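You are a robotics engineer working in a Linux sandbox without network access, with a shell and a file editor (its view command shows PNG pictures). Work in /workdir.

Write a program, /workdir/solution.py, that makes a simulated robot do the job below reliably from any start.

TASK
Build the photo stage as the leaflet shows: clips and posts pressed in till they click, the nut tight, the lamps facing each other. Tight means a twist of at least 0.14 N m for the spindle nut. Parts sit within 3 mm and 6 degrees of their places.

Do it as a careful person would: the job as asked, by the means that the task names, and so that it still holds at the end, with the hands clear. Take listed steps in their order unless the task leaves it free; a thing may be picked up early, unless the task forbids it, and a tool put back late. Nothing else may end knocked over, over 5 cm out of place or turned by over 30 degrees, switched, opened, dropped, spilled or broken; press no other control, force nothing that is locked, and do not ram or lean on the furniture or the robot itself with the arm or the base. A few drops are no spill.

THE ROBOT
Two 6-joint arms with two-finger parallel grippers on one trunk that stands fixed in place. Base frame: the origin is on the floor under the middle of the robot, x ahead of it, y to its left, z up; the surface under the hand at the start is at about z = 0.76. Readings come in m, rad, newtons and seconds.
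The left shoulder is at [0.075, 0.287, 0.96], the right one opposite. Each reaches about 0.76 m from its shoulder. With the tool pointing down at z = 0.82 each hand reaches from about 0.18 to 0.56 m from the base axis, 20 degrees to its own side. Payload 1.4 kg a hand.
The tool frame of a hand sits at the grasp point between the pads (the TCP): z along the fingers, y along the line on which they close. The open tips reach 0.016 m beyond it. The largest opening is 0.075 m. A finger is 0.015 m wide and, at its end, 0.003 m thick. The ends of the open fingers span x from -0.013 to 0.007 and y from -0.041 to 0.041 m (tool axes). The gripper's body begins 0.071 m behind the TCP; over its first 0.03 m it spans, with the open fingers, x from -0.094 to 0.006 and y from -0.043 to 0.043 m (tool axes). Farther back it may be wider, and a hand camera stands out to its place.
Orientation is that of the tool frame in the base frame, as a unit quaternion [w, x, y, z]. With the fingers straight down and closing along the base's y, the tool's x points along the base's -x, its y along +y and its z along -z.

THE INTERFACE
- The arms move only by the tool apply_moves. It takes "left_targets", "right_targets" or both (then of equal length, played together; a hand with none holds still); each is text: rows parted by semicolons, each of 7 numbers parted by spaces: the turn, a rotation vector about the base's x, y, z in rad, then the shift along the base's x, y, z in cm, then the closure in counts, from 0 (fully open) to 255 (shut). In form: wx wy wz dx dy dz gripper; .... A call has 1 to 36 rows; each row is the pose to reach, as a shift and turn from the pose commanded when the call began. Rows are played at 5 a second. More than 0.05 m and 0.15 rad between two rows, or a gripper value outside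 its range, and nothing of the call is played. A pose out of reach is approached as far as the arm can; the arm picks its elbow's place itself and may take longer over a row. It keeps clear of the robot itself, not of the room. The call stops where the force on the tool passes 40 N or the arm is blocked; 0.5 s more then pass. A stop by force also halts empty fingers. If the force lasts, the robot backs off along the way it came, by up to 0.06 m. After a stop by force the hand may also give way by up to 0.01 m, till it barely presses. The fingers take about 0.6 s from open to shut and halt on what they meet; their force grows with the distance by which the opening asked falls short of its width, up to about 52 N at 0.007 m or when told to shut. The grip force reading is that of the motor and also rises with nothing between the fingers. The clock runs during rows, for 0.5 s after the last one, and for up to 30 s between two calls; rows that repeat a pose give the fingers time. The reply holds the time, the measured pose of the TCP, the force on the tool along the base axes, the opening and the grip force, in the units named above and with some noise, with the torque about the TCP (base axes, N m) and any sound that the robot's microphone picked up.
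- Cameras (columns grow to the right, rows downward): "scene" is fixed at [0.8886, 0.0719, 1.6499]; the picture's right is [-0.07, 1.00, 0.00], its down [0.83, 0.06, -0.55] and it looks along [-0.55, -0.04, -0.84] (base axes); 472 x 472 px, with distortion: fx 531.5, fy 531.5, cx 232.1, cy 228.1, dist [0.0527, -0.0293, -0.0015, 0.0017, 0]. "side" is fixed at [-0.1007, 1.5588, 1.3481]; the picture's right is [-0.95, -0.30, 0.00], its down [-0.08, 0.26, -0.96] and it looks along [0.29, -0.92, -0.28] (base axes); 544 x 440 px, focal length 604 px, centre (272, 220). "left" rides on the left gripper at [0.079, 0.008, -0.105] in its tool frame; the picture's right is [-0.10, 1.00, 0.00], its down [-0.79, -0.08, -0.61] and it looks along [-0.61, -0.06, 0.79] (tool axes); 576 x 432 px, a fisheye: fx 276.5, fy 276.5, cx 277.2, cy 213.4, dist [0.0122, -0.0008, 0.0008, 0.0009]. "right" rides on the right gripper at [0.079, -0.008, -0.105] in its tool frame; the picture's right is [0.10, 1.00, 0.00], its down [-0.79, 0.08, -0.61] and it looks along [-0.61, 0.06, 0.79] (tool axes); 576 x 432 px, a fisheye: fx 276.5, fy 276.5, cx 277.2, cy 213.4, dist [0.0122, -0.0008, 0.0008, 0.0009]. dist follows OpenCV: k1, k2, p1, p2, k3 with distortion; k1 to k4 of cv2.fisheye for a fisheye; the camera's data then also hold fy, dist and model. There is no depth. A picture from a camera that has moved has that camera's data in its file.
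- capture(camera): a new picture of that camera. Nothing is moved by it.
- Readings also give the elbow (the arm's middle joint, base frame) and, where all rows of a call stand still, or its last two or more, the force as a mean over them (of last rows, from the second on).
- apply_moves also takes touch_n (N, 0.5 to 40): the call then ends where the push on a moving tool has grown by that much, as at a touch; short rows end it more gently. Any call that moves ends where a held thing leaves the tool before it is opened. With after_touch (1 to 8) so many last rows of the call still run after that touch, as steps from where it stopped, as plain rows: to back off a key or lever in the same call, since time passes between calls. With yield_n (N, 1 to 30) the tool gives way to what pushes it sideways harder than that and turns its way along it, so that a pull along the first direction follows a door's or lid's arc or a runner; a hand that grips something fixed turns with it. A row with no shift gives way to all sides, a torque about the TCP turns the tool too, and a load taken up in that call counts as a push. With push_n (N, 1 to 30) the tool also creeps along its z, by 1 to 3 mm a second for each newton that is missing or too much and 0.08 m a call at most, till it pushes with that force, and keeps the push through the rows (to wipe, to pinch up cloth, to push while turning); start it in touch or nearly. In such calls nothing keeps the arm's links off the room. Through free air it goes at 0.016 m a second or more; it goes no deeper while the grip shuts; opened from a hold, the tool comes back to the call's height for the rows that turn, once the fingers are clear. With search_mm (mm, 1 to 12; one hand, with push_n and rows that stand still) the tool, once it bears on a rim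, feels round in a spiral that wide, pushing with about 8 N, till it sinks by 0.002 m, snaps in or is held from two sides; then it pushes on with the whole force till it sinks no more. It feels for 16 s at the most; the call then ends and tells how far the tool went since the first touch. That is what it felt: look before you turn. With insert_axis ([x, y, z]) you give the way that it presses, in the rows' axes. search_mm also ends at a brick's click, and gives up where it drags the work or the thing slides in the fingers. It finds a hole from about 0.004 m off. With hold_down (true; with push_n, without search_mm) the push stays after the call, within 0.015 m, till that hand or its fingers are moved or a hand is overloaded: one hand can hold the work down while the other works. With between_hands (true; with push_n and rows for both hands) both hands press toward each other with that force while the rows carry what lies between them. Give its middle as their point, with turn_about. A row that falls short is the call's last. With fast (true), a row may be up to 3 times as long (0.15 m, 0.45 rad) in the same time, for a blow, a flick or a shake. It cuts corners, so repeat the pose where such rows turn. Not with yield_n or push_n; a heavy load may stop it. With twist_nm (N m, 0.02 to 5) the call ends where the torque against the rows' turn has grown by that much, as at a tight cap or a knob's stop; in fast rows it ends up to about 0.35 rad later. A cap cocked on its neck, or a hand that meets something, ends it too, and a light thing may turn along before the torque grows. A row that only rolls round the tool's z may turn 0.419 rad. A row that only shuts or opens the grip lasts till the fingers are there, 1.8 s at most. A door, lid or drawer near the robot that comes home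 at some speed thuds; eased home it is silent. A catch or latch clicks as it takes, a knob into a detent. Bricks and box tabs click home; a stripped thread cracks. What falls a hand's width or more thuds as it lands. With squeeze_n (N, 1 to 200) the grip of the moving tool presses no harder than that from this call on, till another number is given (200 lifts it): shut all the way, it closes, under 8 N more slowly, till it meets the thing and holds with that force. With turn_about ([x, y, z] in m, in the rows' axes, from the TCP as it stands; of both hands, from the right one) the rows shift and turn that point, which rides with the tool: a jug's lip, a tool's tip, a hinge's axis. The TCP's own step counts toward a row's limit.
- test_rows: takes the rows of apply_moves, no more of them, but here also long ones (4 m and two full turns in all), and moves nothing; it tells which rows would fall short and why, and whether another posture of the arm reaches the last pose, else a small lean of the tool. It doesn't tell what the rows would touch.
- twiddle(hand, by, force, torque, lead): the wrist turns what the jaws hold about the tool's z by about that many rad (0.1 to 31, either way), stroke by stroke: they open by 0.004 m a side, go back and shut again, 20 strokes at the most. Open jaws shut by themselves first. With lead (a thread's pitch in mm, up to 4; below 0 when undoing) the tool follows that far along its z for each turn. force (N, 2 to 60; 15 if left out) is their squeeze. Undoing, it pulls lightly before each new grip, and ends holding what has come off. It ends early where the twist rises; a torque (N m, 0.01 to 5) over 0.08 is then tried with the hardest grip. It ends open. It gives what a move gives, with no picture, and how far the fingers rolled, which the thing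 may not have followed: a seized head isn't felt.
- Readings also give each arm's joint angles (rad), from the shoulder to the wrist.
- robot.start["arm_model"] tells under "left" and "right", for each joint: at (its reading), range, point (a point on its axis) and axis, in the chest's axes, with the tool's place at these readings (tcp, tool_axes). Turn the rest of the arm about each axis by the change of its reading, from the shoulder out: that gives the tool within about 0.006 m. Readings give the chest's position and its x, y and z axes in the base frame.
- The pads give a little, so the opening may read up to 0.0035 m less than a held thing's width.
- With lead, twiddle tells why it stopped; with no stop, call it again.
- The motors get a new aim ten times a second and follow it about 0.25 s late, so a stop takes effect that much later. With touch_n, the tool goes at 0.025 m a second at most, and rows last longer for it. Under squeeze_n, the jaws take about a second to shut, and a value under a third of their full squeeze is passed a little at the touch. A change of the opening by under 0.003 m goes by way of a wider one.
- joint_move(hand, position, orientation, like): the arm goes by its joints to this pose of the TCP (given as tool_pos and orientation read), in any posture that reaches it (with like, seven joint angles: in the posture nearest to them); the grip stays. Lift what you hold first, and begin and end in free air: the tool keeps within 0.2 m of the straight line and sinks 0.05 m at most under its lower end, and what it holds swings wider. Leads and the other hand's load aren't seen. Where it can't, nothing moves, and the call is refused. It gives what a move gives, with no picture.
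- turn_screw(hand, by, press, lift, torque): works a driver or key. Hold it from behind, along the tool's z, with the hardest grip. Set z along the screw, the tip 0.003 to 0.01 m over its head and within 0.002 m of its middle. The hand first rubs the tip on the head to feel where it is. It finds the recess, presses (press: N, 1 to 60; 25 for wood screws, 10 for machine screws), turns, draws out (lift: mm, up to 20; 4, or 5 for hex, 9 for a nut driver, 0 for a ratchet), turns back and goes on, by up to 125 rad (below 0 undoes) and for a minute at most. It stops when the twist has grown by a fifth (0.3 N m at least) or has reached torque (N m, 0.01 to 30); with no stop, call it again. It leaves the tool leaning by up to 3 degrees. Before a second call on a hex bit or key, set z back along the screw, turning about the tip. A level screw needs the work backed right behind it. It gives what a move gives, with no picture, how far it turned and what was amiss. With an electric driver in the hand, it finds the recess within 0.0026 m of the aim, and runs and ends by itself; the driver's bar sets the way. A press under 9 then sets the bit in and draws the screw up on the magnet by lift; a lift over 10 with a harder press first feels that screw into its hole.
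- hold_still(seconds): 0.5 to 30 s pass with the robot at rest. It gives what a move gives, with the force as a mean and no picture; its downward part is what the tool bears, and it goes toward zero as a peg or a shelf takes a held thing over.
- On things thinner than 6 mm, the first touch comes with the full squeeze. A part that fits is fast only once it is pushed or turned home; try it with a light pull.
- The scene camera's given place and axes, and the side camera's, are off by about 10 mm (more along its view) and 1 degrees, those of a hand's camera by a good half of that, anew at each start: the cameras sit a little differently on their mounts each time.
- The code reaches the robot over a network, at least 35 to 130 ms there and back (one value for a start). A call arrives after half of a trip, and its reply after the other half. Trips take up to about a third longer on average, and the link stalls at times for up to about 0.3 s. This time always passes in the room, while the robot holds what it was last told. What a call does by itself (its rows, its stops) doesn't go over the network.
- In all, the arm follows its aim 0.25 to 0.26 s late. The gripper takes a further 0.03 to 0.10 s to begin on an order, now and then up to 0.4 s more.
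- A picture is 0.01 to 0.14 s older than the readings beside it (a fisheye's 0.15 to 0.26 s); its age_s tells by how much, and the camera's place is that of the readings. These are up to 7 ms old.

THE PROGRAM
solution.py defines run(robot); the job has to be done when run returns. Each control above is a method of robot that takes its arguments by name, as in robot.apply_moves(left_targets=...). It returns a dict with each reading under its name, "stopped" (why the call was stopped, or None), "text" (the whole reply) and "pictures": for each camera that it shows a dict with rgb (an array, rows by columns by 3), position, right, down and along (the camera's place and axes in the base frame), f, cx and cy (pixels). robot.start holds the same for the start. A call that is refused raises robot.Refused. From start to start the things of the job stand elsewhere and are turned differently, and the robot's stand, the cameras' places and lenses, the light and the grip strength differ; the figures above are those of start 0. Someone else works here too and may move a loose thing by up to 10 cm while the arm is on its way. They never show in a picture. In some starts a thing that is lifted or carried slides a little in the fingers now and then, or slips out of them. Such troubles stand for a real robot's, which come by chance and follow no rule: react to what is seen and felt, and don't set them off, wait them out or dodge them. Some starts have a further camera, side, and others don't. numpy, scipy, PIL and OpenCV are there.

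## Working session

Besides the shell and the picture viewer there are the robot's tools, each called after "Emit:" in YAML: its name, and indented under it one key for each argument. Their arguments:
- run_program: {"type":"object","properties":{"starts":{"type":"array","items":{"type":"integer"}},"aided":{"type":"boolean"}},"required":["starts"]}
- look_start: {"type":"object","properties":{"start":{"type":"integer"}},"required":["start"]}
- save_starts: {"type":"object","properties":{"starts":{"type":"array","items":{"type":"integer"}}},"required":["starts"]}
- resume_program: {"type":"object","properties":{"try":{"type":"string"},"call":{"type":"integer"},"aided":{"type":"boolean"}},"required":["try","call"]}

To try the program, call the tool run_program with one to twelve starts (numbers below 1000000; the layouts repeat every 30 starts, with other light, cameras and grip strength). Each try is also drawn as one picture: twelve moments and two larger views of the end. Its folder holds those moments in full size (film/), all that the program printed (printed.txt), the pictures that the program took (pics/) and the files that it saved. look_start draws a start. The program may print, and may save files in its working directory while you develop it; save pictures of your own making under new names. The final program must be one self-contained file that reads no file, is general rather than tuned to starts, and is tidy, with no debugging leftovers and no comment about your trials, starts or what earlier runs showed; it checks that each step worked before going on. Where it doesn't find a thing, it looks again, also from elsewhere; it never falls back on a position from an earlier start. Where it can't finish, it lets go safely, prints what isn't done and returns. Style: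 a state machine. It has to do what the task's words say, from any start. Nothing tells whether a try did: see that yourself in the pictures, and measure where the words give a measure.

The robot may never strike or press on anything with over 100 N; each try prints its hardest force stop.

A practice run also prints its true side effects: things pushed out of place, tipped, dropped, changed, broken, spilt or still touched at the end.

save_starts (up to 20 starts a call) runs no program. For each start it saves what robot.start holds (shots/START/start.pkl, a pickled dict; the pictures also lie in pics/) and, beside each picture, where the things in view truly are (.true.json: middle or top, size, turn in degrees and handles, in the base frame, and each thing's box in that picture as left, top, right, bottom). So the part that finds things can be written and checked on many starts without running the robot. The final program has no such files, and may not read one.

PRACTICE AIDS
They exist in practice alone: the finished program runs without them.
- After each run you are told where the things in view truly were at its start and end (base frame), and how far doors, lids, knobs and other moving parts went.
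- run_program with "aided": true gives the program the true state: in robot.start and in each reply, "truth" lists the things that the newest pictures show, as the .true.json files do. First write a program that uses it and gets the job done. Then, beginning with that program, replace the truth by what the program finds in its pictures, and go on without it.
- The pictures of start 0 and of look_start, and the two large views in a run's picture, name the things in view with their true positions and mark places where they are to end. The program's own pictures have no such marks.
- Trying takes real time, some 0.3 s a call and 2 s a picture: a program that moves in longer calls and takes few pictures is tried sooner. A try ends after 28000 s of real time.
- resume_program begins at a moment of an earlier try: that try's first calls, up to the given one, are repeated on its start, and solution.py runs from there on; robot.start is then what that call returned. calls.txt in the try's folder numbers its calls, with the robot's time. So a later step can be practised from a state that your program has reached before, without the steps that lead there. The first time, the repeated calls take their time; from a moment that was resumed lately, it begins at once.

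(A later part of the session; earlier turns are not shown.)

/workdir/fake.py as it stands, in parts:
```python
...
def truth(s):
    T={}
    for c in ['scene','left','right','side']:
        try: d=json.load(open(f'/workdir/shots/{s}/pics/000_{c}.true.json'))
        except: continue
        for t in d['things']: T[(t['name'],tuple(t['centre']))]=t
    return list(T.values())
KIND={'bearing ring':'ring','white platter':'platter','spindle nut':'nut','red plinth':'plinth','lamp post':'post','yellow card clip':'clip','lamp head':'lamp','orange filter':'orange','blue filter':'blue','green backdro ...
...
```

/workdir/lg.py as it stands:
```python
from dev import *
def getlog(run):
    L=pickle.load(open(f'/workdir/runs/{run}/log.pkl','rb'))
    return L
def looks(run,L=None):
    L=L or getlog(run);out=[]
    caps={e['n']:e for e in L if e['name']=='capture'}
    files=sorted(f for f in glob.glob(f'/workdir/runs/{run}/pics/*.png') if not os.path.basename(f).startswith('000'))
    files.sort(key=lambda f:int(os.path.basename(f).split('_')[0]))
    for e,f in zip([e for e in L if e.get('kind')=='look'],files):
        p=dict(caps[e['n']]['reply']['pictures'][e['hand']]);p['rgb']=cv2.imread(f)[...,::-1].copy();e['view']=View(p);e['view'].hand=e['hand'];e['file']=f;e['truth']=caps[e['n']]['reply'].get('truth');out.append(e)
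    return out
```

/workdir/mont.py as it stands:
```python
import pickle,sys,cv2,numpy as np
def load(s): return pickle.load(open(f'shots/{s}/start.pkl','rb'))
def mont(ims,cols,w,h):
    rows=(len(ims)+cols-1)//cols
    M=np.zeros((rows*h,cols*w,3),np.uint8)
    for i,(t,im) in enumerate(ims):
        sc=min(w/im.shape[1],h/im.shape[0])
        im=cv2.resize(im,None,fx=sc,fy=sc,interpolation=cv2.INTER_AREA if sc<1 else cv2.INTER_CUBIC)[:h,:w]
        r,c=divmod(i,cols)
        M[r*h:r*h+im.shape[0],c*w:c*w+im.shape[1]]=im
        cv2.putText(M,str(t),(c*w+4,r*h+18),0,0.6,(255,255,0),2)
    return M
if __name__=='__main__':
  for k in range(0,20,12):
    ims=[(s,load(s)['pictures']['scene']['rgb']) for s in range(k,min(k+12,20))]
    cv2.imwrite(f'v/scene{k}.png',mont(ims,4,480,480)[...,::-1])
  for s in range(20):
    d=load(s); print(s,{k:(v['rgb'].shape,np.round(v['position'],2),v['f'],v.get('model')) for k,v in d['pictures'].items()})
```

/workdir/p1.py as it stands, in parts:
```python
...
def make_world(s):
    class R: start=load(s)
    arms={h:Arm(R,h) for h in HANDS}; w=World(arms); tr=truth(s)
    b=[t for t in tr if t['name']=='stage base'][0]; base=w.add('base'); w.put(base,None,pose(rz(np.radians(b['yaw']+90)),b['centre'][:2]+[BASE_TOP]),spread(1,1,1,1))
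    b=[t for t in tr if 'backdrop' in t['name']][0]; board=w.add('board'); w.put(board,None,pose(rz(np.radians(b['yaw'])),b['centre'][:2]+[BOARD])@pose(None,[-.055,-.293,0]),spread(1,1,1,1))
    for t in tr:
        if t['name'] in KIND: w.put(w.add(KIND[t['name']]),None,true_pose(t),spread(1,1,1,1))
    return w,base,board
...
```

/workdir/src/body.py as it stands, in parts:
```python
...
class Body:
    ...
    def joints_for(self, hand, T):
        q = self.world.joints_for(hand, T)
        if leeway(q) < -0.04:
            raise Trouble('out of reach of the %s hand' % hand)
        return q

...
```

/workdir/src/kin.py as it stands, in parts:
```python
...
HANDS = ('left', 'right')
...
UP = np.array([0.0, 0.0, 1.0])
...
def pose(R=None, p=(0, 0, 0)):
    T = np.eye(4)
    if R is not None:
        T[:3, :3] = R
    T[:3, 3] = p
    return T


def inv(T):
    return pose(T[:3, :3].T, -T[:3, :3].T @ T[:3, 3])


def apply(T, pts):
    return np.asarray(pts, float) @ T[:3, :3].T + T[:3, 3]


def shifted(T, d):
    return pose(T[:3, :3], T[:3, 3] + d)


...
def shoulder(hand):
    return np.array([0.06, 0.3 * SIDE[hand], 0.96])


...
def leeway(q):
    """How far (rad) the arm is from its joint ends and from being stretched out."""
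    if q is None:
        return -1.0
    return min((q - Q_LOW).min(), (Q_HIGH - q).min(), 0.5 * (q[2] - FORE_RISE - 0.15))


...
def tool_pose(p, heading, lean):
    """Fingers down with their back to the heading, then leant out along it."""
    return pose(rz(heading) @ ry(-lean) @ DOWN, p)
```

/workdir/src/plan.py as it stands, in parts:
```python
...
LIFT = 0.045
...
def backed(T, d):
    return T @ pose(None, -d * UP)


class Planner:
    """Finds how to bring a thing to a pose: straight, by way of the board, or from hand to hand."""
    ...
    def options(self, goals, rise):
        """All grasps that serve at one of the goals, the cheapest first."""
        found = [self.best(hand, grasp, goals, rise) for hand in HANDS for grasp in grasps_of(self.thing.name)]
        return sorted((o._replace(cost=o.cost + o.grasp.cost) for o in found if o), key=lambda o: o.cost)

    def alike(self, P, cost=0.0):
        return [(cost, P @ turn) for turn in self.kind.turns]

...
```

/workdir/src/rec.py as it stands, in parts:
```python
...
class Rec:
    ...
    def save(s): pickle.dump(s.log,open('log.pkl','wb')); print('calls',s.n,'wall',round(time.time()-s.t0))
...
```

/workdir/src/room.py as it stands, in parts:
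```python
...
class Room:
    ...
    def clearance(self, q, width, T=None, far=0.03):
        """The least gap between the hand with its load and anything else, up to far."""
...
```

```bash
cd /workdir && cat dev.py && cat p1.py && python - <<'E'
import numpy as np,collections
from fake import truth,KIND
names=collections.Counter()
for s in range(30):
    T=truth(s); b=[t for t in T if 'backdrop' in t['name']][0]; K=np.array(b['centre'][:2])-[.055,.293]
    row=[]
    for t in T:
        if t['name'] in('lamp post','orange filter','blue filter'): row.append('%s(%d,%d,t%d)'%(t['name'][:1] if 'filter' in t['name'] else 'p',*np.round((np.array(t['centre'][:2])-K)*1000),t['tilt']))
    oth=[]
    for t in T:
        if t['name'] not in KIND and t['name'] not in('stage base','grey kit board'):
            names[t['name']]+=1
            d=min((np.linalg.norm(np.array(t['centre'][:2])-u['centre'][:2]),KIND[u['name']]) for u in T if u['name'] in KIND)
            if d[0]-max(t['size'][:2])/2<.08: oth.append('%s h%.0f s%.0f d%.0f %s'%(t['name'],1000*(t['foot_top_z'][1]-.76),1000*max(t['size'][:2]),1000*d[0],d[1]))
    print(s,np.round(K,3),b['yaw'],' '.join(row),'|',oth)
print(names)
E
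```

```text
import pickle,sys,os,json,glob
for f in os.environ.get('PARTS','kin cam fit parts arm world find room plan seats body survey skills').split():
    exec(open(f'/workdir/src/{f}.py').read())
from scipy.optimize import least_squares
from mont import mont,load
np.set_printoptions(precision=4,suppress=True,linewidth=170)
def draw(view,line,T,sc=3,box=None,gam=0.7,pad=25):
    uv,n=line.at(T); d,s=find_edges(line,T,2)
    if box is None:
        lo=np.maximum(uv.min(0)-pad,0).astype(int); hi=np.minimum(uv.max(0)+pad,[view.w,view.h]).astype(int)
    else: lo=np.array(box[:2]);hi=lo+box[2:]
    im=(((view.rgb[lo[1]:hi[1],lo[0]:hi[0]]/255.)**gam)*255).astype(np.uint8)
    im=cv2.resize(im,None,fx=sc,fy=sc,interpolation=cv2.INTER_CUBIC)
    for p,dd,ss in zip(uv,d,s):
        c=(0,255,0) if ss>0.02 and abs(dd)<1 else (255,0,255)
        q=((p-lo+.5)*sc-.5)
        cv2.circle(im,tuple((q*16).astype(int)),16,c,-1,cv2.LINE_AA,4)
    return im
def save(name,ims,cols=4,w=480,h=360):
    cv2.imwrite(f'/workdir/v/{name}.png',mont([(t,np.ascontiguousarray(i)) for t,i in ims],cols,w,h)[...,::-1])
def paramfit(make,p,obs,sig,cov=None,iters=4,verbose=True):
    """obs: list of [view,cam,T,others]; poses refined in place"""
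    p=np.array(p,float);p0=p.copy();sig=np.array(sig,float)*np.ones(len(p));cov=spread(1,1,2,2) if cov is None else cov
    for it in range(iters):
        H=np.diag(1/sig**2);g=(p0-p)/sig**2;S=make(p);Q=[]
        Sp=[make(p+np.eye(len(p))[a]*1e-3) for a in range(len(p))]
        for o in obs:
            v,cam,T,others=o[:4]
            m=fit(v,cam,S,o[4] if len(o)>4 else T,cov,others,start=T,search=False)
            if m.line is None: continue
            o[2]=T=m.T;L=m.line;Q.append(m.quality)
            L=Outline(v,cam,S,T,others,limit=1500)
            eye=apply(inv(T),cam[:3,3]);step=2.5*max(np.linalg.norm(eye-S[0].middle),.06)/v.f[0]
            allP=lambda S:np.concatenate([l[0] for s in S for l in s.lines(eye,step)])
            A=allP(S);idx=np.array([np.abs(A-q).sum(1).argmin() for q in L.P])
            uv,n=L.at(T);d,s=find_edges(L,T,3 if it<2 else 2)
            Jp=[]
            for a in range(len(p)):
                B=allP(Sp[a])
                Jp.append(((v.project(apply(T,B[idx]),cam)-uv)*n).sum(1)/1e-3 if len(B)==len(A) else np.zeros(len(idx)))
            Jp=np.array(Jp).T;Jx=np.einsum('ni,nia->na',n,L.slopes(T))
            w=L.weight*np.minimum(s/.08,1)/(1+(d/(1.5 if it<2 else .7))**2)**2/.35**2
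            Hxx=(Jx*w[:,None]).T@Jx+np.linalg.inv(cov);Hpx=(Jp*w[:,None]).T@Jx;K=Hpx@np.linalg.inv(Hxx)
            H+=(Jp*w[:,None]).T@Jp-K@Hpx.T;g+=Jp.T@(w*d)-K@(Jx.T@(w*d))
        p+=np.linalg.solve(H,g)
    if verbose: print('p',p.round(2),'\nsd',np.sqrt(np.diag(np.linalg.inv(H))).round(2),'q',np.round(Q,2))
    return p
def nominal(h):
    s=SIDE[h]; u,_,vt=np.linalg.svd(np.array([[-.0975*s,.9952,0],[-.7868,-.0770*s,-.6123],[-.6093,-.0597*s,.7907]]).T)
    return pose(u@vt,[0.079,0.0077*s,-0.1046])
"""planner on the true layouts"""
import os,time
os.environ['PARTS']='kin cam fit parts arm world find room plan seats'
from dev import *
import importlib.util
def truth(s):
    T={}
    for c in ['scene','left','right','side']:
        try: d=json.load(open(f'/workdir/shots/{s}/pics/000_{c}.true.json'))
        except: continue
        for t in d['things']: T[(t['name'],tuple(t['centre']))]=t
    return list(T.values())
KIND={'bearing ring':'ring','white platter':'platter','spindle nut':'nut','red plinth':'plinth','lamp post':'post','yellow card clip':'clip','lamp head':'lamp','orange filter':'orange','blue filter':'blue','green backdrop':'backdrop'}
def true_pose(t,k=0):
    n=KIND[t['name']];K=KINDS[n];yaw=np.radians(t['yaw'])
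    if n=='clip' and t['tilt']>60:
        r=K.rests[2 if t['foot_top_z'][1]-t['foot_top_z'][0]>.0225 else 1]
        return pose(rz(yaw),t['centre'][:2]+[t['foot_top_z'][0]])@r
    return pose(rz(yaw),t['centre'][:2]+[max(t['foot_top_z'][0],BOARD if t['tilt']>3 else 0)])
def make_world(s):
    class R: start=load(s)
    arms={h:Arm(R,h) for h in HANDS}; w=World(arms); tr=truth(s)
    b=[t for t in tr if t['name']=='stage base'][0]; base=w.add('base'); w.put(base,None,pose(rz(np.radians(b['yaw']+90)),b['centre'][:2]+[BASE_TOP]),spread(1,1,1,1))
    b=[t for t in tr if 'backdrop' in t['name']][0]; board=w.add('board'); w.put(board,None,pose(rz(np.radians(b['yaw'])),b['centre'][:2]+[BOARD])@pose(None,[-.055,-.293,0]),spread(1,1,1,1))
    for t in tr:
        if t['name'] in KIND: w.put(w.add(KIND[t['name']]),None,true_pose(t),spread(1,1,1,1))
    return w,base,board
def lean(o): return int(round(np.degrees(np.arccos(-(o.pose@o.grasp.T)[2,2]))))
if __name__=='__main__':
  for s in eval(sys.argv[1]):
    w,base,board=make_world(s); out=[]; t0=time.time()
    for st in leaflet_steps():
        c=[t for t in w.things if t.name==st.name and t.parent is None]
        if not c: out.append(st.name+' unseen'); st.thing=w.add(st.name); w.put(st.thing,st.host.thing if st.host else base,st.seat,spread(1,1,1,1)); continue
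        host=st.host.thing if st.host else base; goal=w.pose(host)@st.seat
        th=st.thing=min(c,key=lambda t:np.linalg.norm(t.T[:3,3]-goal[:3,3])); g=None; txt=''
        try:
            for i in range(6):
                p=Planner(w,th,board).plan(goal,st.entry+st.hover+.01,g)
                if g is None: txt+=f'{p.take.hand[0].upper()}{lean(p.take)}'+(f'({p.take.cost:.1f})' if p.take.cost>1.3 else '')
                if p.way=='seat': txt+=f'>{lean(p.then)}'+(f'({p.then.cost:.1f})' if p.then.cost>1.3 else ''); break
                if p.way=='board': txt+='_'; w.put(th,None,p.then.pose,spread(1,1,1,1)); g=None
                else: txt+='~'+p.then.hand[0].upper(); g=p.then.grasp; w.put(th,p.then.hand,inv(g.T),spread(1,1,1,1))
            else: txt+=' LOOP'
        except Trouble as e: txt+=' FAIL'
        out.append(st.name[:4]+':'+txt); w.put(th,host,st.seat,spread(1,1,1,1))
    print(s,' '.join(out),'%.0fs'%(time.time()-t0),flush=True)
0 [0.432 0.05 ] 0.0 o(35,-261,t2) b(35,-197,t3) p(112,-172,t0) p(112,-208,t0) | ['cross screwdriver h23 s172 d103 clip']
1 [0.432 0.15 ] 0.0 o(35,-261,t2) b(35,-197,t3) p(112,-172,t0) p(112,-208,t0) | []
2 [0.382 0.1  ] 0.0 o(35,-261,t2) b(35,-197,t3) p(112,-172,t0) p(112,-208,t0) | ['cross screwdriver h23 s172 d116 clip']Traceback (most recent call last):
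  File "<stdin>", line 14, in <module>
KeyError: 'size'
```

```bash
cd /workdir && python - <<'E'
import numpy as np,collections
from fake import truth,KIND
names=collections.Counter()
for s in range(30):
    T=truth(s); b=[t for t in T if 'backdrop' in t['name']][0]; K=np.array(b['centre'][:2])-[.055,.293]
    row=[]
    for t in T:
        if t['name'] in('lamp post','orange filter','blue filter'): row.append('%s(%d,%d)'%(t['name'][:1] if 'filter' in t['name'] else 'p',*np.round((np.array(t['centre'][:2])-K)*1000)))
    row=[r for r in row if r not in('o(35,-261)','b(35,-197)','p(112,-172)','p(112,-208)')]
    oth=[]
    for t in T:
        if t['name'] not in KIND and t['name'] not in('stage base','grey kit board'):
            names[t['name']]+=1
            d=min((np.linalg.norm(np.array(t['centre'][:2])-u['centre'][:2]),KIND[u['name']]) for u in T if u['name'] in KIND)
            if 'size' not in t: oth.append(str({k:v for k,v in t.items() if k!='box'})); continue
            if d[0]-max(t['size'][:2])/2<.08: oth.append('%s h%.0f s%.0f d%.0f %s'%(t['name'],1000*(t['foot_top_z'][1]-.76),1000*max(t['size'][:2]),1000*d[0],d[1]))
    tl=['%s%d'%(KIND[t['name']][:3],t['tilt']) for t in T if t['name'] in KIND and t['tilt']>4]
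    bb=[t for t in T if t['name']=='stage base'][0]
    print(s,np.round(K,3),b['yaw'],np.round((np.array(bb['centre'][:2])-K)*1000),bb['yaw'],len([t for t in T if t['name'] in KIND]),' '.join(row),tl,'|',oth)
print(names)
E
```

```text
0 [0.432 0.05 ] 0.0 [60. -0.] -90.0 13  ['rin9'] | ['cross screwdriver h23 s172 d103 clip']
1 [0.432 0.15 ] 0.0 [60. -0.] -90.0 13  ['pli12', 'lam10', 'nut18'] | []
2 [0.382 0.1  ] 0.0 [60. -0.] -90.0 13  [] | ['cross screwdriver h23 s172 d116 clip']
3 [0.432 0.   ] 0.0 [60.  0.] -90.0 13  ['pli8'] | ["{'name': 'calliper slide', 'centre': [0.531, 0.499, 0.764], 'moves': 'slides', 'axis': [0.0, -1.0, -0.02], 'now': -0.0, 'shut_open': [0.0, 0.1]}"]
4 [0.432 0.   ] 0.0 [ 74. -10.] -70.0 13  ['pli10', 'lam12'] | ["{'name': 'calliper slide', 'centre': [0.531, 0.499, 0.764], 'moves': 'slides', 'axis': [0.0, -1.0, -0.02], 'now': -0.0, 'shut_open': [0.0, 0.1]}"]
5 [0.382 0.05 ] 0.0 [60. -0.] -90.0 13  ['cli90'] | []
6 [0.382 0.1  ] 0.0 [60. -0.] -90.0 13  [] | ['flat screwdriver h23 s172 d145 lamp']
7 [0.382 0.   ] 0.0 [60.  0.] -90.0 13  ['pli10'] | ['cross screwdriver h23 s172 d115 clip']
8 [0.432 0.2  ] 0.0 [60.  0.] -90.0 13  ['lam8', 'cli92'] | []
9 [0.382 0.15 ] 0.0 [60. -0.] -90.0 13  ['cli76'] | ['pry bar cover plate h10 s132 d25 clip']
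10 [0.382 0.15 ] 0.0 [60. -0.] -90.0 13  ['pli9'] | ['pry bar cover plate h10 s132 d121 clip']
11 [0.432 0.1  ] 0.0 [60. -0.] -90.0 13  [] | []
12 [0.432 0.05 ] 0.0 [60. -0.] -90.0 13 o(35,-259) b(35,-195) [] | ['cross screwdriver h23 s172 d137 clip']
13 [0.332 0.05 ] 0.0 [60. -0.] -90.0 13  ['lam9', 'cli90'] | ['cross screwdriver h23 s172 d122 clip']
14 [0.382 0.05 ] 0.0 [60. -0.] -90.0 13  ['pli9'] | ['cross screwdriver h23 s172 d138 clip']
15 [0.382 0.1  ] 0.0 [60. -0.] -90.0 13  ['rin7', 'cli90'] | ['cross screwdriver h23 s172 d130 clip']
16 [0.432 0.2  ] 0.0 [60.  0.] -90.0 13  ['lam8'] | []
17 [0.432 0.1  ] 0.0 [60. -0.] -90.0 13 o(35,-260) b(35,-196) ['cli36'] | ['cross screwdriver h23 s172 d149 clip']
18 [0.432 0.05 ] 0.0 [60. -0.] -90.0 13  ['rin12', 'cli90', 'cli90'] | ['cross screwdriver h23 s172 d117 clip']
19 [0.382 0.05 ] 0.0 [60. -0.] -90.0 13  [] | []
20 [0.382 0.2  ] 0.0 [60.  0.] -90.0 13  [] | []
21 [0.432 0.15 ] 0.0 [60. -0.] -90.0 13  [] | []
22 [0.482 0.05 ] 0.0 [50. 22.] -91.0 13  ['lam7'] | []
23 [0.382 0.1  ] 0.0 [60. -0.] -90.0 13  ['rin9', 'lam9'] | ['cross screwdriver h23 s172 d156 plinth']
24 [ 0.709 -0.077] -45.0 [-149.   83.] -135.0 13 o(-351,-84) b(-306,-39) p(-234,-76) p(-259,-101) ['lam9'] | []
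25 [0.382 0.2  ] 0.0 [60.  0.] -90.0 13  ['rin7', 'pli7', 'lam12', 'lam16', 'nut15'] | ['cross screwdriver h23 s172 d151 clip']
26 [0.432 0.15 ] 0.0 [60. -0.] -90.0 13  ['rin13', 'pli9', 'cli90'] | ['pry bar cover plate h10 s132 d143 clip']
27 [0.382 0.05 ] 0.0 [60. -0.] -90.0 13  ['lam9', 'cli92'] | []
28 [0.382 0.15 ] 0.0 [60. -0.] -90.0 13  [] | []
29 [0.432 0.15 ] 0.0 [60. -0.] -90.0 13  [] | ['cross screwdriver h23 s172 d137 clip']
Counter({'cross screwdriver': 15, 'screw test block': 5, 'vernier calliper': 3, 'magnetic bit handle': 3, 'pry bar cover plate': 3, 'calliper slide': 2, 'flat screwdriver': 1, 'left cross screw': 1, 'right cross screw': 1})
```

```bash
cd /workdir && python - <<'E'
from lg import *
ims=[]
for run in ['009_start2','009_start7','009_start14','009_start19','009_start21','009_start28']:
    Ls=looks(run); c=[e for e in Ls if e['tag']=='cal']
    for e in (c[0],c[7]): ims.append((run+e['hand'],e['view'].rgb))
save('a',ims,3,576,432)
E
```

```text
(no output)
```

View /workdir/v/a.png

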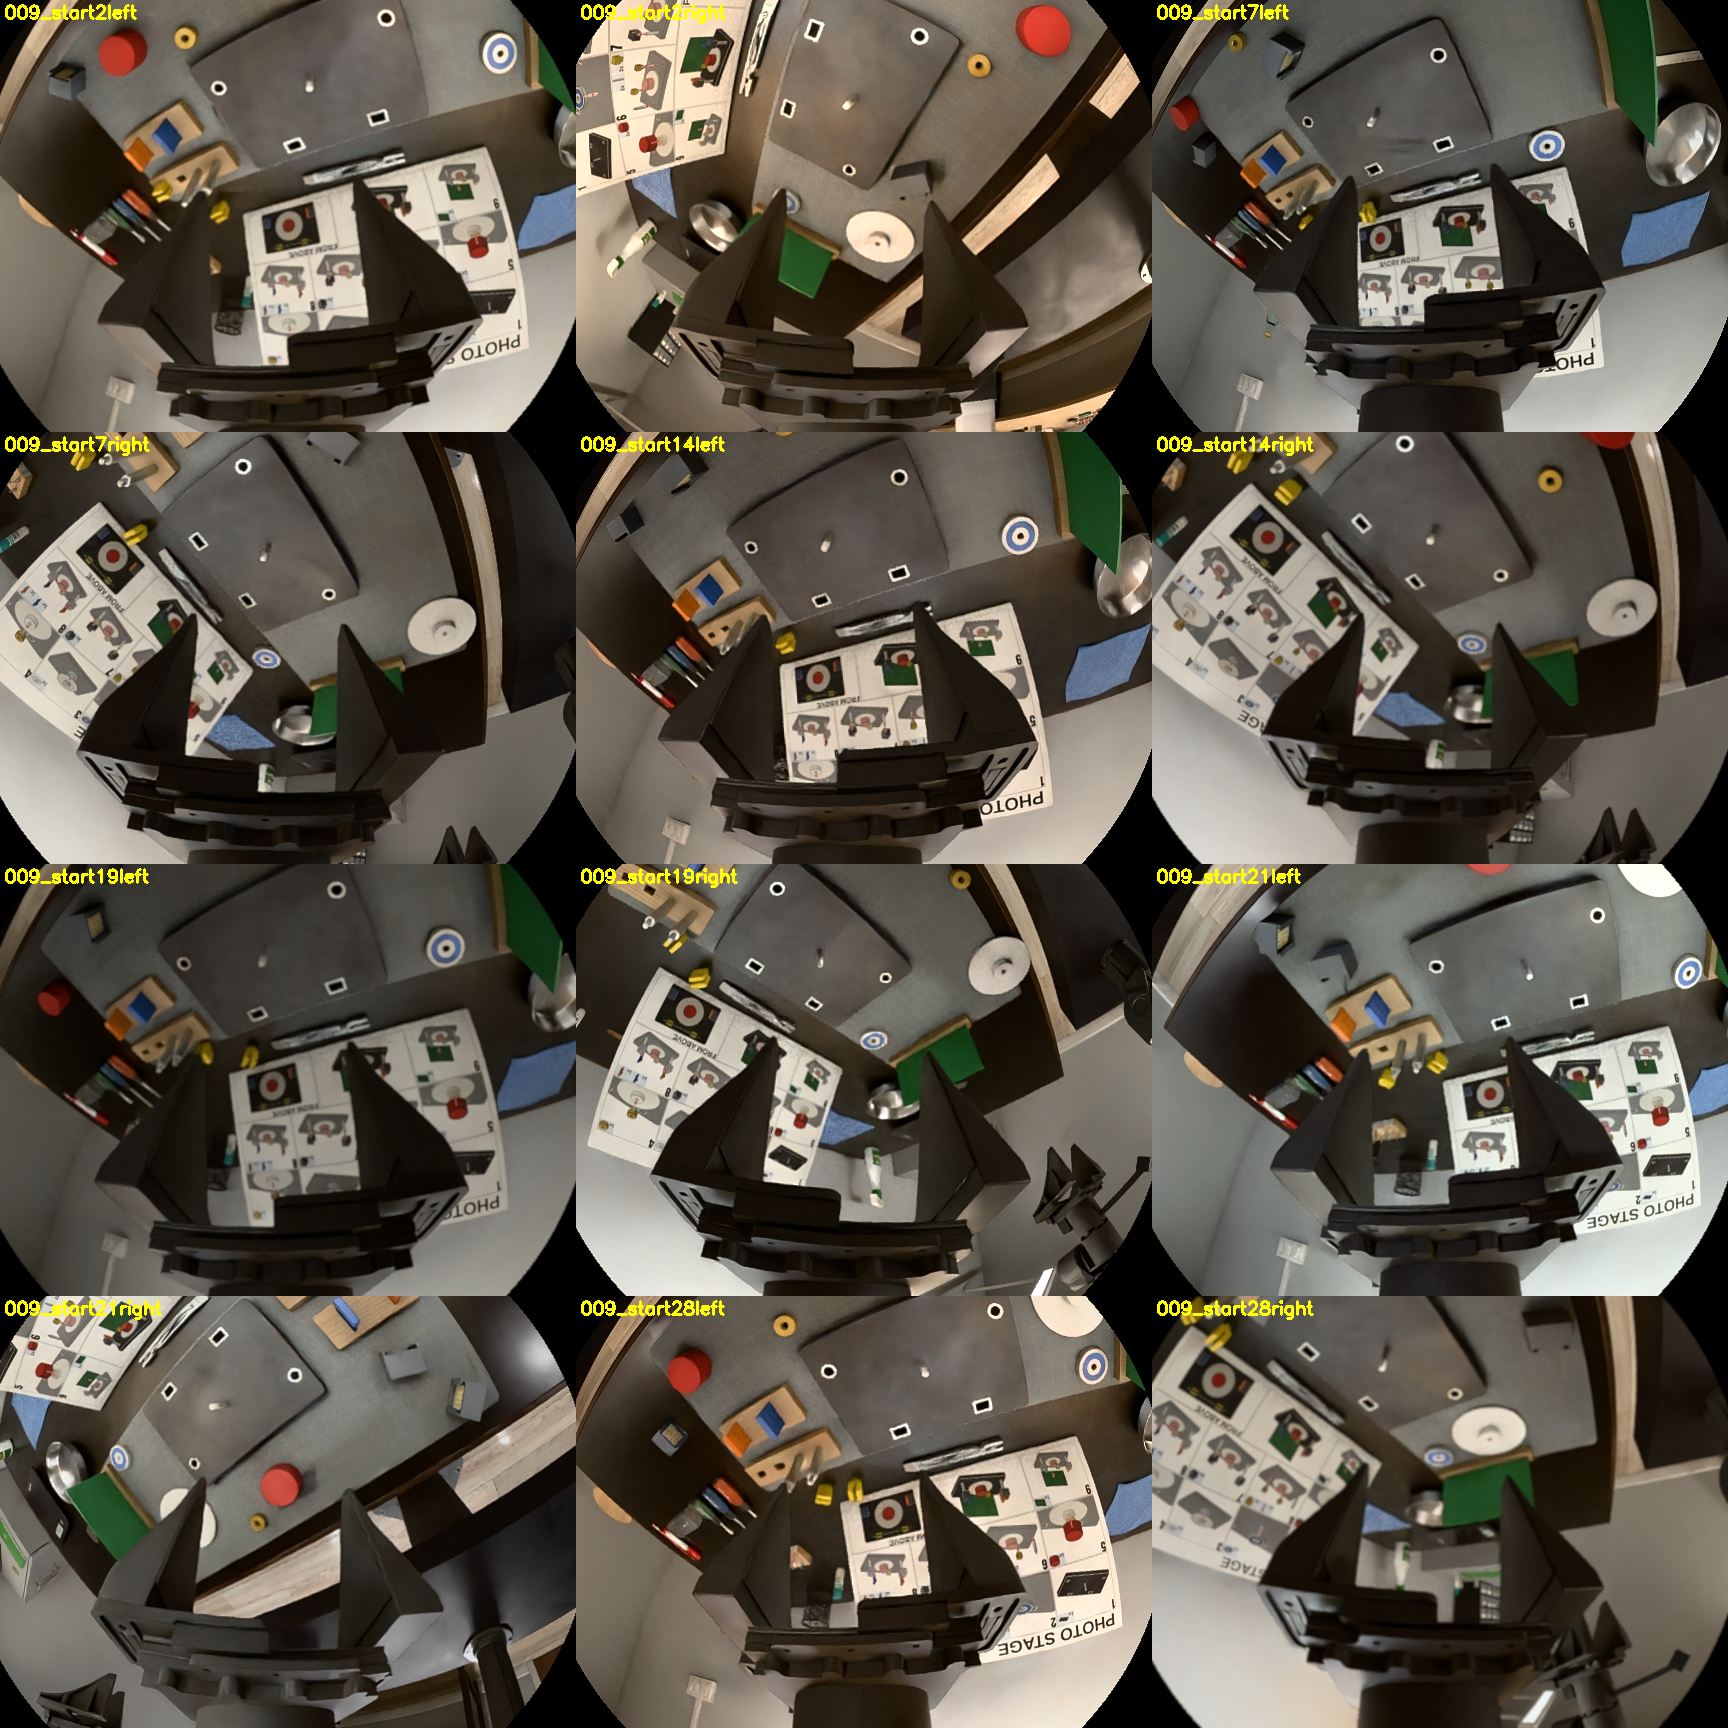

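```bash
cd /workdir && python - <<'E'
from lg import *
ims=[(str(s),cv2.imread(f'shots/{s}/pics/000_scene.png')[...,::-1]) for s in (4,22,24,17,9,25)]
save('a',ims,3,620,620)
L=getlog('009_start2'); last=None
for e in L:
    if 'reply' in e:
        for t in e['reply'].get('truth') or []:
            if t['name']=='red plinth' and t['centre']!=last: last=t['centre']; print(e['n'],e['name'],last,e['reply'].get('time'),e['reply'].get('left_tool_pos'),e['reply'].get('right_tool_pos'))
print([(e['n'],e['tag']) for e in L if e.get('kind')=='look'])
E
```

```text
1 joint_move [0.29, -0.082, 0.782] 0.8 [0.2609, 0.0716, 0.9885] [0.2988, -0.1515, 0.987]
202 apply_moves [0.27, 0.003, 0.782] 401.3 [0.2912, -0.0771, 0.8383] [0.2828, -0.4718, 1.0497]
[(5, 'mount'), (8, 'mount'), (12, 'cal'), (15, 'cal'), (18, 'cal'), (23, 'cal'), (26, 'cal'), (30, 'cal'), (33, 'cal'), (38, 'cal'), (41, 'cal'), (45, 'cal'), (50, 'cal'), (54, 'cal'), (57, 'cal'), (61, 'cal'), (65, 'bearing ring'), (74, 'bearing ring'), (81, 'bearing ring'), (84, 'bearing ring'), (101, 'bearing ring'), (104, 'bearing ring'), (107, 'platter'), (118, 'platter'), (129, 'platter'), (132, 'platter'), (150, 'platter'), (153, 'platter'), (158, 'spindle nut'), (168, 'spindle nut'), (173, 'spindle nut'), (175, 'spindle nut'), (189, 'spindle nut'), (193, 'spindle nut'), (197, 'spindle nut'), (199, 'spindle nut'), (204, 'plinth')]
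```

View /workdir/v/a.png

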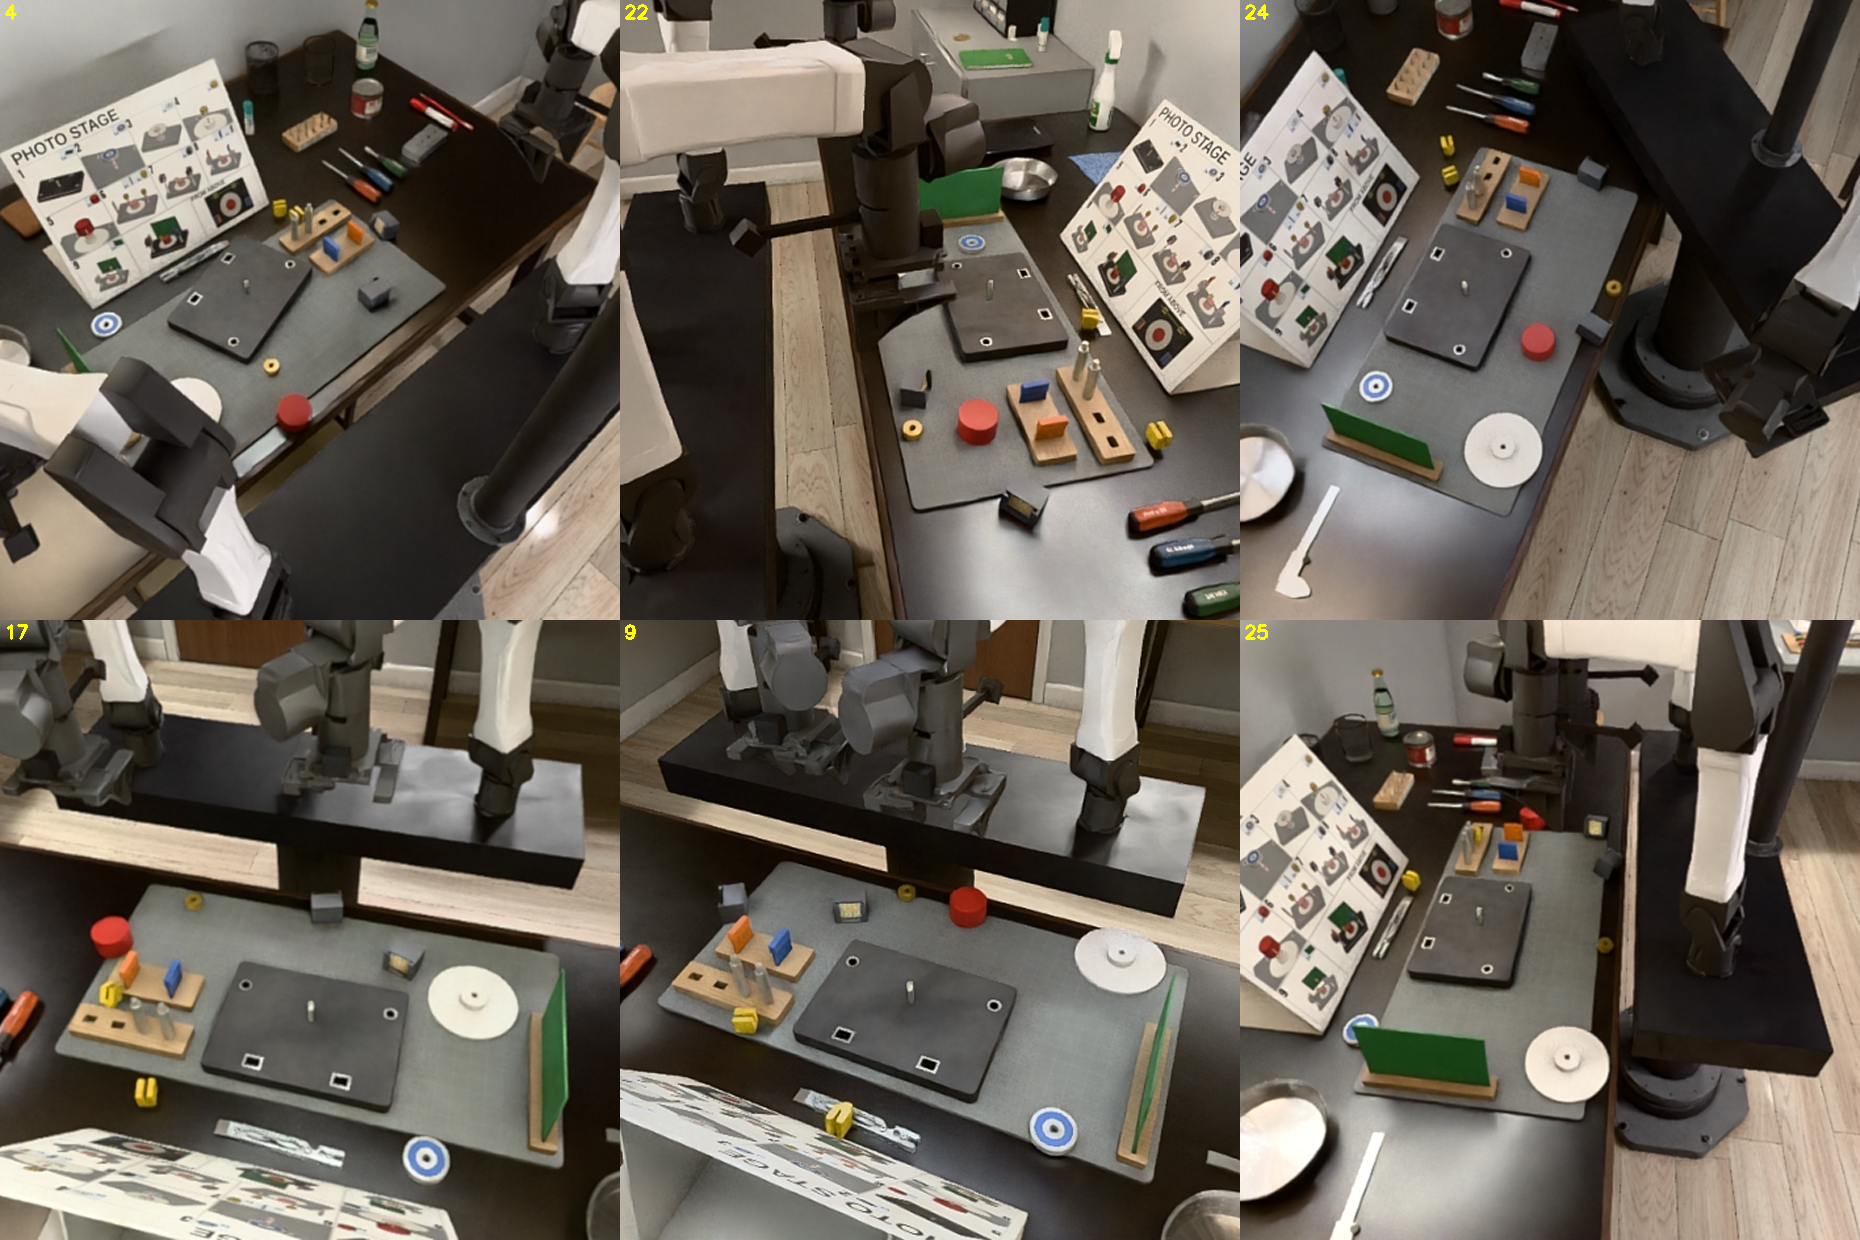

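```bash
cd /workdir && export OMP_NUM_THREADS=1 && (python p1.py "range(0,15)" > v/p1a.txt & python p1.py "range(15,30)" > v/p1b.txt; wait; cat v/p1a.txt v/p1b.txt)
```

```text
0 ring:L20>20 plat:L2>2 nut:L2>2 plin:L4>4 post:R38>38 post:R4>4 clip:R32_L20>20 clip:R44>44 lamp:R44>44 lamp:R10>10 oran:R56>56 blue:R20>20 back:L56>56 14s
1 ring:L10>10 plat:L2>2 nut:L8>8 plin:L2>2 post:L32>32 post:R26>26 clip:R26_L14>14 clip:R50>50 lamp:L2>2 lamp:L20>20 oran:L38>38 blue:L26>26 back:L56>56 13s
2 ring:L2>2 plat:L2>2 nut:L2>2 plin:L2>2 post:L32>32 post:R2>2 clip:R26_L8>8 clip:R32>32 lamp:L8>8 lamp:R8>8 oran:L44>44 blue:R20>20 back:L32>32 15s
3 ring:L26>26 plat:L10>10 nut:L10>10 plin:R10>10 post:R26>26 post:R4>4 clip: FAIL clip:R26>26 lamp:R2_L2>2 lamp:R2>2 oran:R38>38 blue:R14>14 back:L56>56 14s
4 ring:L26>26 plat:L20>20 nut:L20>20 plin:R20>20 post:R16>16 post:R4>4 clip:R38(1.5)>38 clip:R38_R32>32 lamp:R22>22 lamp:R4>4 oran:R26>26 blue:R20>20 back:L44>44 13s
5 ring:L2>2 plat:L2>2 nut:L2>2 plin:L2>2 post:R26>26 post:R2>2 clip: FAIL clip:R26>26 lamp:L4>4 lamp:R2>2 oran:R50>50 blue:R14>14 back:L38>38 13s
6 ring:L2>2 plat:L2>2 nut:L2>2 plin:L2>2 post:L32>32 post:R2>2 clip:L38>38 clip:R32>32 lamp:L4>4 lamp:R8>8 oran:L44>44 blue:R20>20 back:L32>32 14s
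7 ring:L14>14 plat:L2>2 nut:L2>2 plin:R2>2 post:R16>16 post:R2>2 clip:R32>32 clip:R20>20 lamp:L2>2 lamp:R16>16 oran:R32>32 blue:R8>8 back:L44>44 13s
8 ring:L4>4 plat:L2>2 nut:L2>2 plin:L2>2 post:L32>32 post:R26>26 clip: FAIL clip: FAIL lamp:L2>2 lamp:L2>2 oran:L26>26 blue:L14>14 back:L50>50 14s
9 ring:L2>2 plat:L2>2 nut:L2>2 plin:L2>2 post:L26>26 post:R4>4 clip:L50(1.7)~R_L2>2 clip:L32>32 lamp:L2>2 lamp:R14>14 oran:L32>32 blue:L14>14 back:L32>32 28s
10 ring:L2>2 plat:L2>2 nut:L2>2 plin:L2>2 post:L26>26 post:R4>4 clip:L32>32 clip:L32>32 lamp:L8>8 lamp:R14>14 oran:L32>32 blue:L14>14 back:L32>32 17s
11 ring:L2>2 plat:L2>2 nut:L2>2 plin:L2>2 post:L38>38 post:R10>10 clip:R38_L20>20 clip:R32_L26>26 lamp:L2>2 lamp:R2_L20>20 oran:L56>56 blue:R26>26 back:L56>56 22s
12 ring:L10>10 plat:L2>2 nut:L2>2 plin:R26>26 post:R38>38 post:R4>4 clip:R26_L20>20 clip:R32>32 lamp:L2>2 lamp:R8_R8>8 oran:R56>56 blue:R20>20 back:L56>56 21s
13 ring:L2>2 plat:L2>2 nut:L2>2 plin:L2>2 post:R20>20 post:R2>2 clip:R32>32 clip:R50_L14>14 lamp:R38>38 lamp:R34>34 oran:R38>38 blue:R8>8 back:L20>20 24s
14 ring:L2>2 plat:L2>2 nut:L2>2 plin:L2>2 post:R26>26 post:R2>2 clip:R50>50 clip:R26>26 lamp:L2>2 lamp:R2>2 oran:R50>50 blue:R14>14 back:L38>38 19s
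15 ring:L14>14 plat:L2>2 nut:L2>2 plin:L2>2 post:L32>32 post:R2>2 clip:R20_R32~L>46 clip:R32>32 lamp:L2>2 lamp:R8>8 oran:L44>44 blue:R20>20 back:L32>32 28s
16 ring:L20>20 plat:L2>2 nut:L2>2 plin:L2>2 post:L32>32 post:R26>26 clip:L26>26 clip:R50_L20>20 lamp:L2>2 lamp:L2>2 oran:L26>26 blue:L14>14 back:L50>50 15s
17 ring:L26>26 plat:L2>2 nut:L2>2 plin:R32>32 post:L38>38 post:R10>10 clip:R32_L20>20 clip:R14_L26>26 lamp:L2>2 lamp:L14>14 oran:L56>56 blue:R26>26 back:L56>56 16s
18 ring:L20>20 plat:L2>2 nut:L2>2 plin:L4>4 post:R38>38 post:R4>4 clip:R38~L>38 clip:R38_R32>32 lamp:L8>8 lamp:R8>8 oran:R56>56 blue:R20>20 back:L56>56 16s
19 ring:L2>2 plat:L2>2 nut:L8>8 plin:R10>10 post:R26>26 post:R2>2 clip:R44>44 clip:R26>26 lamp:L10>10 lamp:R2>2 oran:R50>50 blue:R14>14 back:L38>38 12s
20 ring:L4>4 plat:L2>2 nut:L2>2 plin:L2>2 post:L10>10 post:L20>20 clip:L32>32 clip:L38>38 lamp:L2>2 lamp:L8>8 oran:L20>20 blue:L8>8 back:L26>26 12s
21 ring:L10>10 plat:L2>2 nut:L2>2 plin:L2>2 post:L32>32 post:R26>26 clip:R32_L14>14 clip:R32_L20>20 lamp:L8>8 lamp:L8>8 oran:L38>38 blue:L26>26 back:L56>56 20s
22 ring:L10>10 plat:L10>10 nut:L20>20 plin:L32>32 post:R44>44 post:R26>26 clip: FAIL clip:R44>44 lamp:L14>14 lamp:R16>16 oran:R62>62 blue:R26>26 back:L44~R>80 15s
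23 ring:L14>14 plat:L2>2 nut:L2>2 plin:R26>26 post:L32>32 post:R2>2 clip:L32>32 clip:L38>38 lamp: FAIL lamp:R8>8 oran:L44>44 blue:R20>20 back:L32>32 17s
24 ring: FAIL plat:L32>32 nut:R32>32 plin:L32>32 post:L38>38 post:R2>2 clip:R50>50 clip:R26>26 lamp:L46>46 lamp:L2_R14>14 oran:L38>38 blue:L26>26 back:L74~R>50 18s
25 ring:L14>14 plat:L2>2 nut:L4>4 plin:L26>26 post:L10>10 post:L20>20 clip:L26>26 clip:L26>26 lamp:L2>2 lamp:L2>2 oran:L20>20 blue:L8>8 back:L26>26 17s
26 ring:L16>16 plat:L2>2 nut:L2>2 plin:L2>2 post:L32>32 post:R26>26 clip: FAIL clip:R44>44 lamp:L2>2 lamp:L8>8 oran:L38>38 blue:L26>26 back:L56>56 14s
27 ring:L2>2 plat:L2>2 nut:L2>2 plin:L2>2 post:R26>26 post:R2>2 clip:R4(2.0)~L_L8>8 clip:R26>26 lamp: FAIL lamp:R8>8 oran:R50>50 blue:R14>14 back:L38>38 31s
28 ring:L2>2 plat:L2>2 nut:L2>2 plin:L2>2 post:L26>26 post:R4>4 clip:L38>38 clip:L38>38 lamp:L2>2 lamp:R14>14 oran:L32>32 blue:L14>14 back:L32>32 18s
29 ring:L4>4 plat:L2>2 nut:L2>2 plin:L2>2 post:L32>32 post:R26>26 clip:L44>44 clip:R26_L20>20 lamp:L20>20 lamp:R20>20 oran:L38>38 blue:L26>26 back:L56>56 22s
```

```bash
cd /workdir && export OMP_NUM_THREADS=1 && cat > p2.py <<'E'
from p1 import *
for s,name in [(3,'clip'),(5,'clip'),(8,'clip'),(22,'clip'),(26,'clip'),(23,'lamp'),(27,'lamp'),(24,'ring')]:
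    w,base,board=make_world(s)
    for t in w.things:
        if t.name!=name: continue
        p=Planner(w,t,board); n=len(p.options(p.alike(w.pose(t)),LIFT))
        T=w.pose(t); c=apply(T,t.kind.middle); B=apply(inv(w.pose(board)),c)
        print(s,name,'at',c.round(3),'board',B.round(3),'z axis',T[:3,2].round(2),'x axis',T[:3,0].round(2),'dist',[round(np.linalg.norm((c-shoulder(h))[:2]),3) for h in HANDS],'options',n)
        if n==0:
            for h in HANDS:
                out=np.arctan2(*(c-shoulder(h))[1::-1]); ok=[]
                for dh in range(-180,180,15):
                    ls=[]
                    for lean in range(-60,75,5):
                        G=tool_pose(c,out+np.radians(dh),np.radians(lean)); G=backed(G,.008); q=w.joints_for(h,G,False)
                        if leeway(q)>.03 and p.rooms[h].clearance(q,.04,shifted(G,.0025*UP))>.002: ls.append(lean)
                    if ls: ok.append('%d:%d..%d'%(dh,min(ls),max(ls)))
                print('   ',h,'out %.0f'%np.degrees(out),ok)
E
python p2.py
```

```text
3 clip at [ 0.605 -0.052  0.777] board [ 0.173 -0.052  0.011] z axis [0. 0. 1.] x axis [ 0.29 -0.96  0.  ] dist [np.float64(0.649), np.float64(0.599)] options 8
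3 clip at [ 0.601 -0.163  0.777] board [ 0.169 -0.163  0.011] z axis [0. 0. 1.] x axis [0.09 1.   0.  ] dist [np.float64(0.712), np.float64(0.558)] options 11
5 clip at [ 0.586 -0.093  0.777] board [ 0.204 -0.143  0.011] z axis [0. 0. 1.] x axis [1.   0.02 0.  ] dist [np.float64(0.657), np.float64(0.565)] options 28
5 clip at [ 0.463 -0.09   0.776] board [ 0.081 -0.14   0.01 ] z axis [-0.82 -0.57  0.  ] x axis [ 0.57 -0.82  0.  ] dist [np.float64(0.561), np.float64(0.454)] options 0
    left out -44 ['-30:25..25']
    right out 28 ['60:5..5']
8 clip at [ 0.606 -0.052  0.77 ] board [ 0.174 -0.252  0.004] z axis [ 1.   -0.02  0.  ] x axis [0.02 1.   0.  ] dist [np.float64(0.65), np.float64(0.6)] options 0
    left out -33 []
    right out 24 ['0:40..45']
8 clip at [ 0.638 -0.001  0.777] board [ 0.206 -0.201  0.011] z axis [0. 0. 1.] x axis [0.9  0.44 0.  ] dist [np.float64(0.652), np.float64(0.651)] options 0
    left out -28 ['-15:40..40', '0:40..40']
    right out 27 ['0:40..40', '15:40..40']
22 clip at [ 0.657 -0.239  0.777] board [ 0.175 -0.289  0.011] z axis [0. 0. 1.] x axis [-0.02  1.    0.  ] dist [np.float64(0.804), np.float64(0.6)] options 10
22 clip at [ 0.666 -0.005  0.777] board [ 0.184 -0.055  0.011] z axis [0. 0. 1.] x axis [-0.96  0.29  0.  ] dist [np.float64(0.678), np.float64(0.674)] options 0
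    left out -27 []
    right out 26 ['0:45..50']
26 clip at [0.631 0.019 0.772] board [ 0.199 -0.131  0.006] z axis [0.74 0.67 0.  ] x axis [ 0.  0. -1.] dist [np.float64(0.636), np.float64(0.654)] options 2
26 clip at [ 0.619 -0.109  0.777] board [ 0.187 -0.259  0.011] z axis [0. 0. 1.] x axis [ 0.28 -0.96  0.  ] dist [np.float64(0.693), np.float64(0.591)] options 13
23 lamp at [ 0.255 -0.188  0.784] board [-0.127 -0.288  0.018] z axis [0. 0. 1.] x axis [ 0.98 -0.17  0.  ] dist [np.float64(0.526), np.float64(0.225)] options 11
23 lamp at [0.203 0.    0.784] board [-0.179 -0.1    0.018] z axis [0. 0. 1.] x axis [0.05 1.   0.  ] dist [np.float64(0.332), np.float64(0.332)] options 0
    left out -65 ['-105:25..30', '-90:25..40', '-75:30..50', '-60:35..50', '-45:35..50', '-15:-30..-15', '0:-30..-5', '15:-30..5', '30:-30..10', '45:-40..10', '60:-45..10', '75:-45..10', '90:-45..10', '105:-45..10', '120:-45..0', '135:-45..-45']
    right out 65 ['-135:-45..-45', '-120:-45..0', '-105:-45..10', '-90:-45..10', '-75:-45..10', '-60:-45..10', '-45:-40..10', '-30:-30..10', '-15:-30..5', '0:-30..-5', '15:-30..-15', '45:35..50', '60:35..50', '75:30..50', '90:25..50', '105:25..30']
27 lamp at [0.204 0.086 0.784] board [-0.178  0.036  0.018] z axis [0. 0. 1.] x axis [ 0.07 -1.    0.  ] dist [np.float64(0.258), np.float64(0.412)] options 0
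    left out -56 ['-105:25..25', '-90:30..40', '-75:35..50', '-60:35..50', '-45:30..45', '-15:-30..-5', '0:-30..5', '15:-30..10', '30:-45..10', '45:-45..10', '60:-45..10', '75:-45..10', '90:-45..10', '105:-45..5', '120:-45..0', '135:-45..-20']
    right out 70 ['-120:-30..0', '-105:-30..10', '-90:-45..10', '-75:-45..10', '-60:-30..10', '-45:-20..10', '-30:-15..10', '-15:-15..5', '0:-15..-5', '30:30..40', '45:35..40', '60:35..50', '75:30..50', '90:25..40', '105:20..30']
27 lamp at [ 0.353 -0.118  0.784] board [-0.029 -0.168  0.018] z axis [0. 0. 1.] x axis [ 0.36 -0.93  0.  ] dist [np.float64(0.51), np.float64(0.345)] options 28
24 ring at [0.744 0.109 0.771] board [0.116 0.203 0.005] z axis [0. 0. 1.] x axis [-0.93 -0.36  0.  ] dist [np.float64(0.71), np.float64(0.797)] options 0
    left out -16 []
    right out 31 []
```

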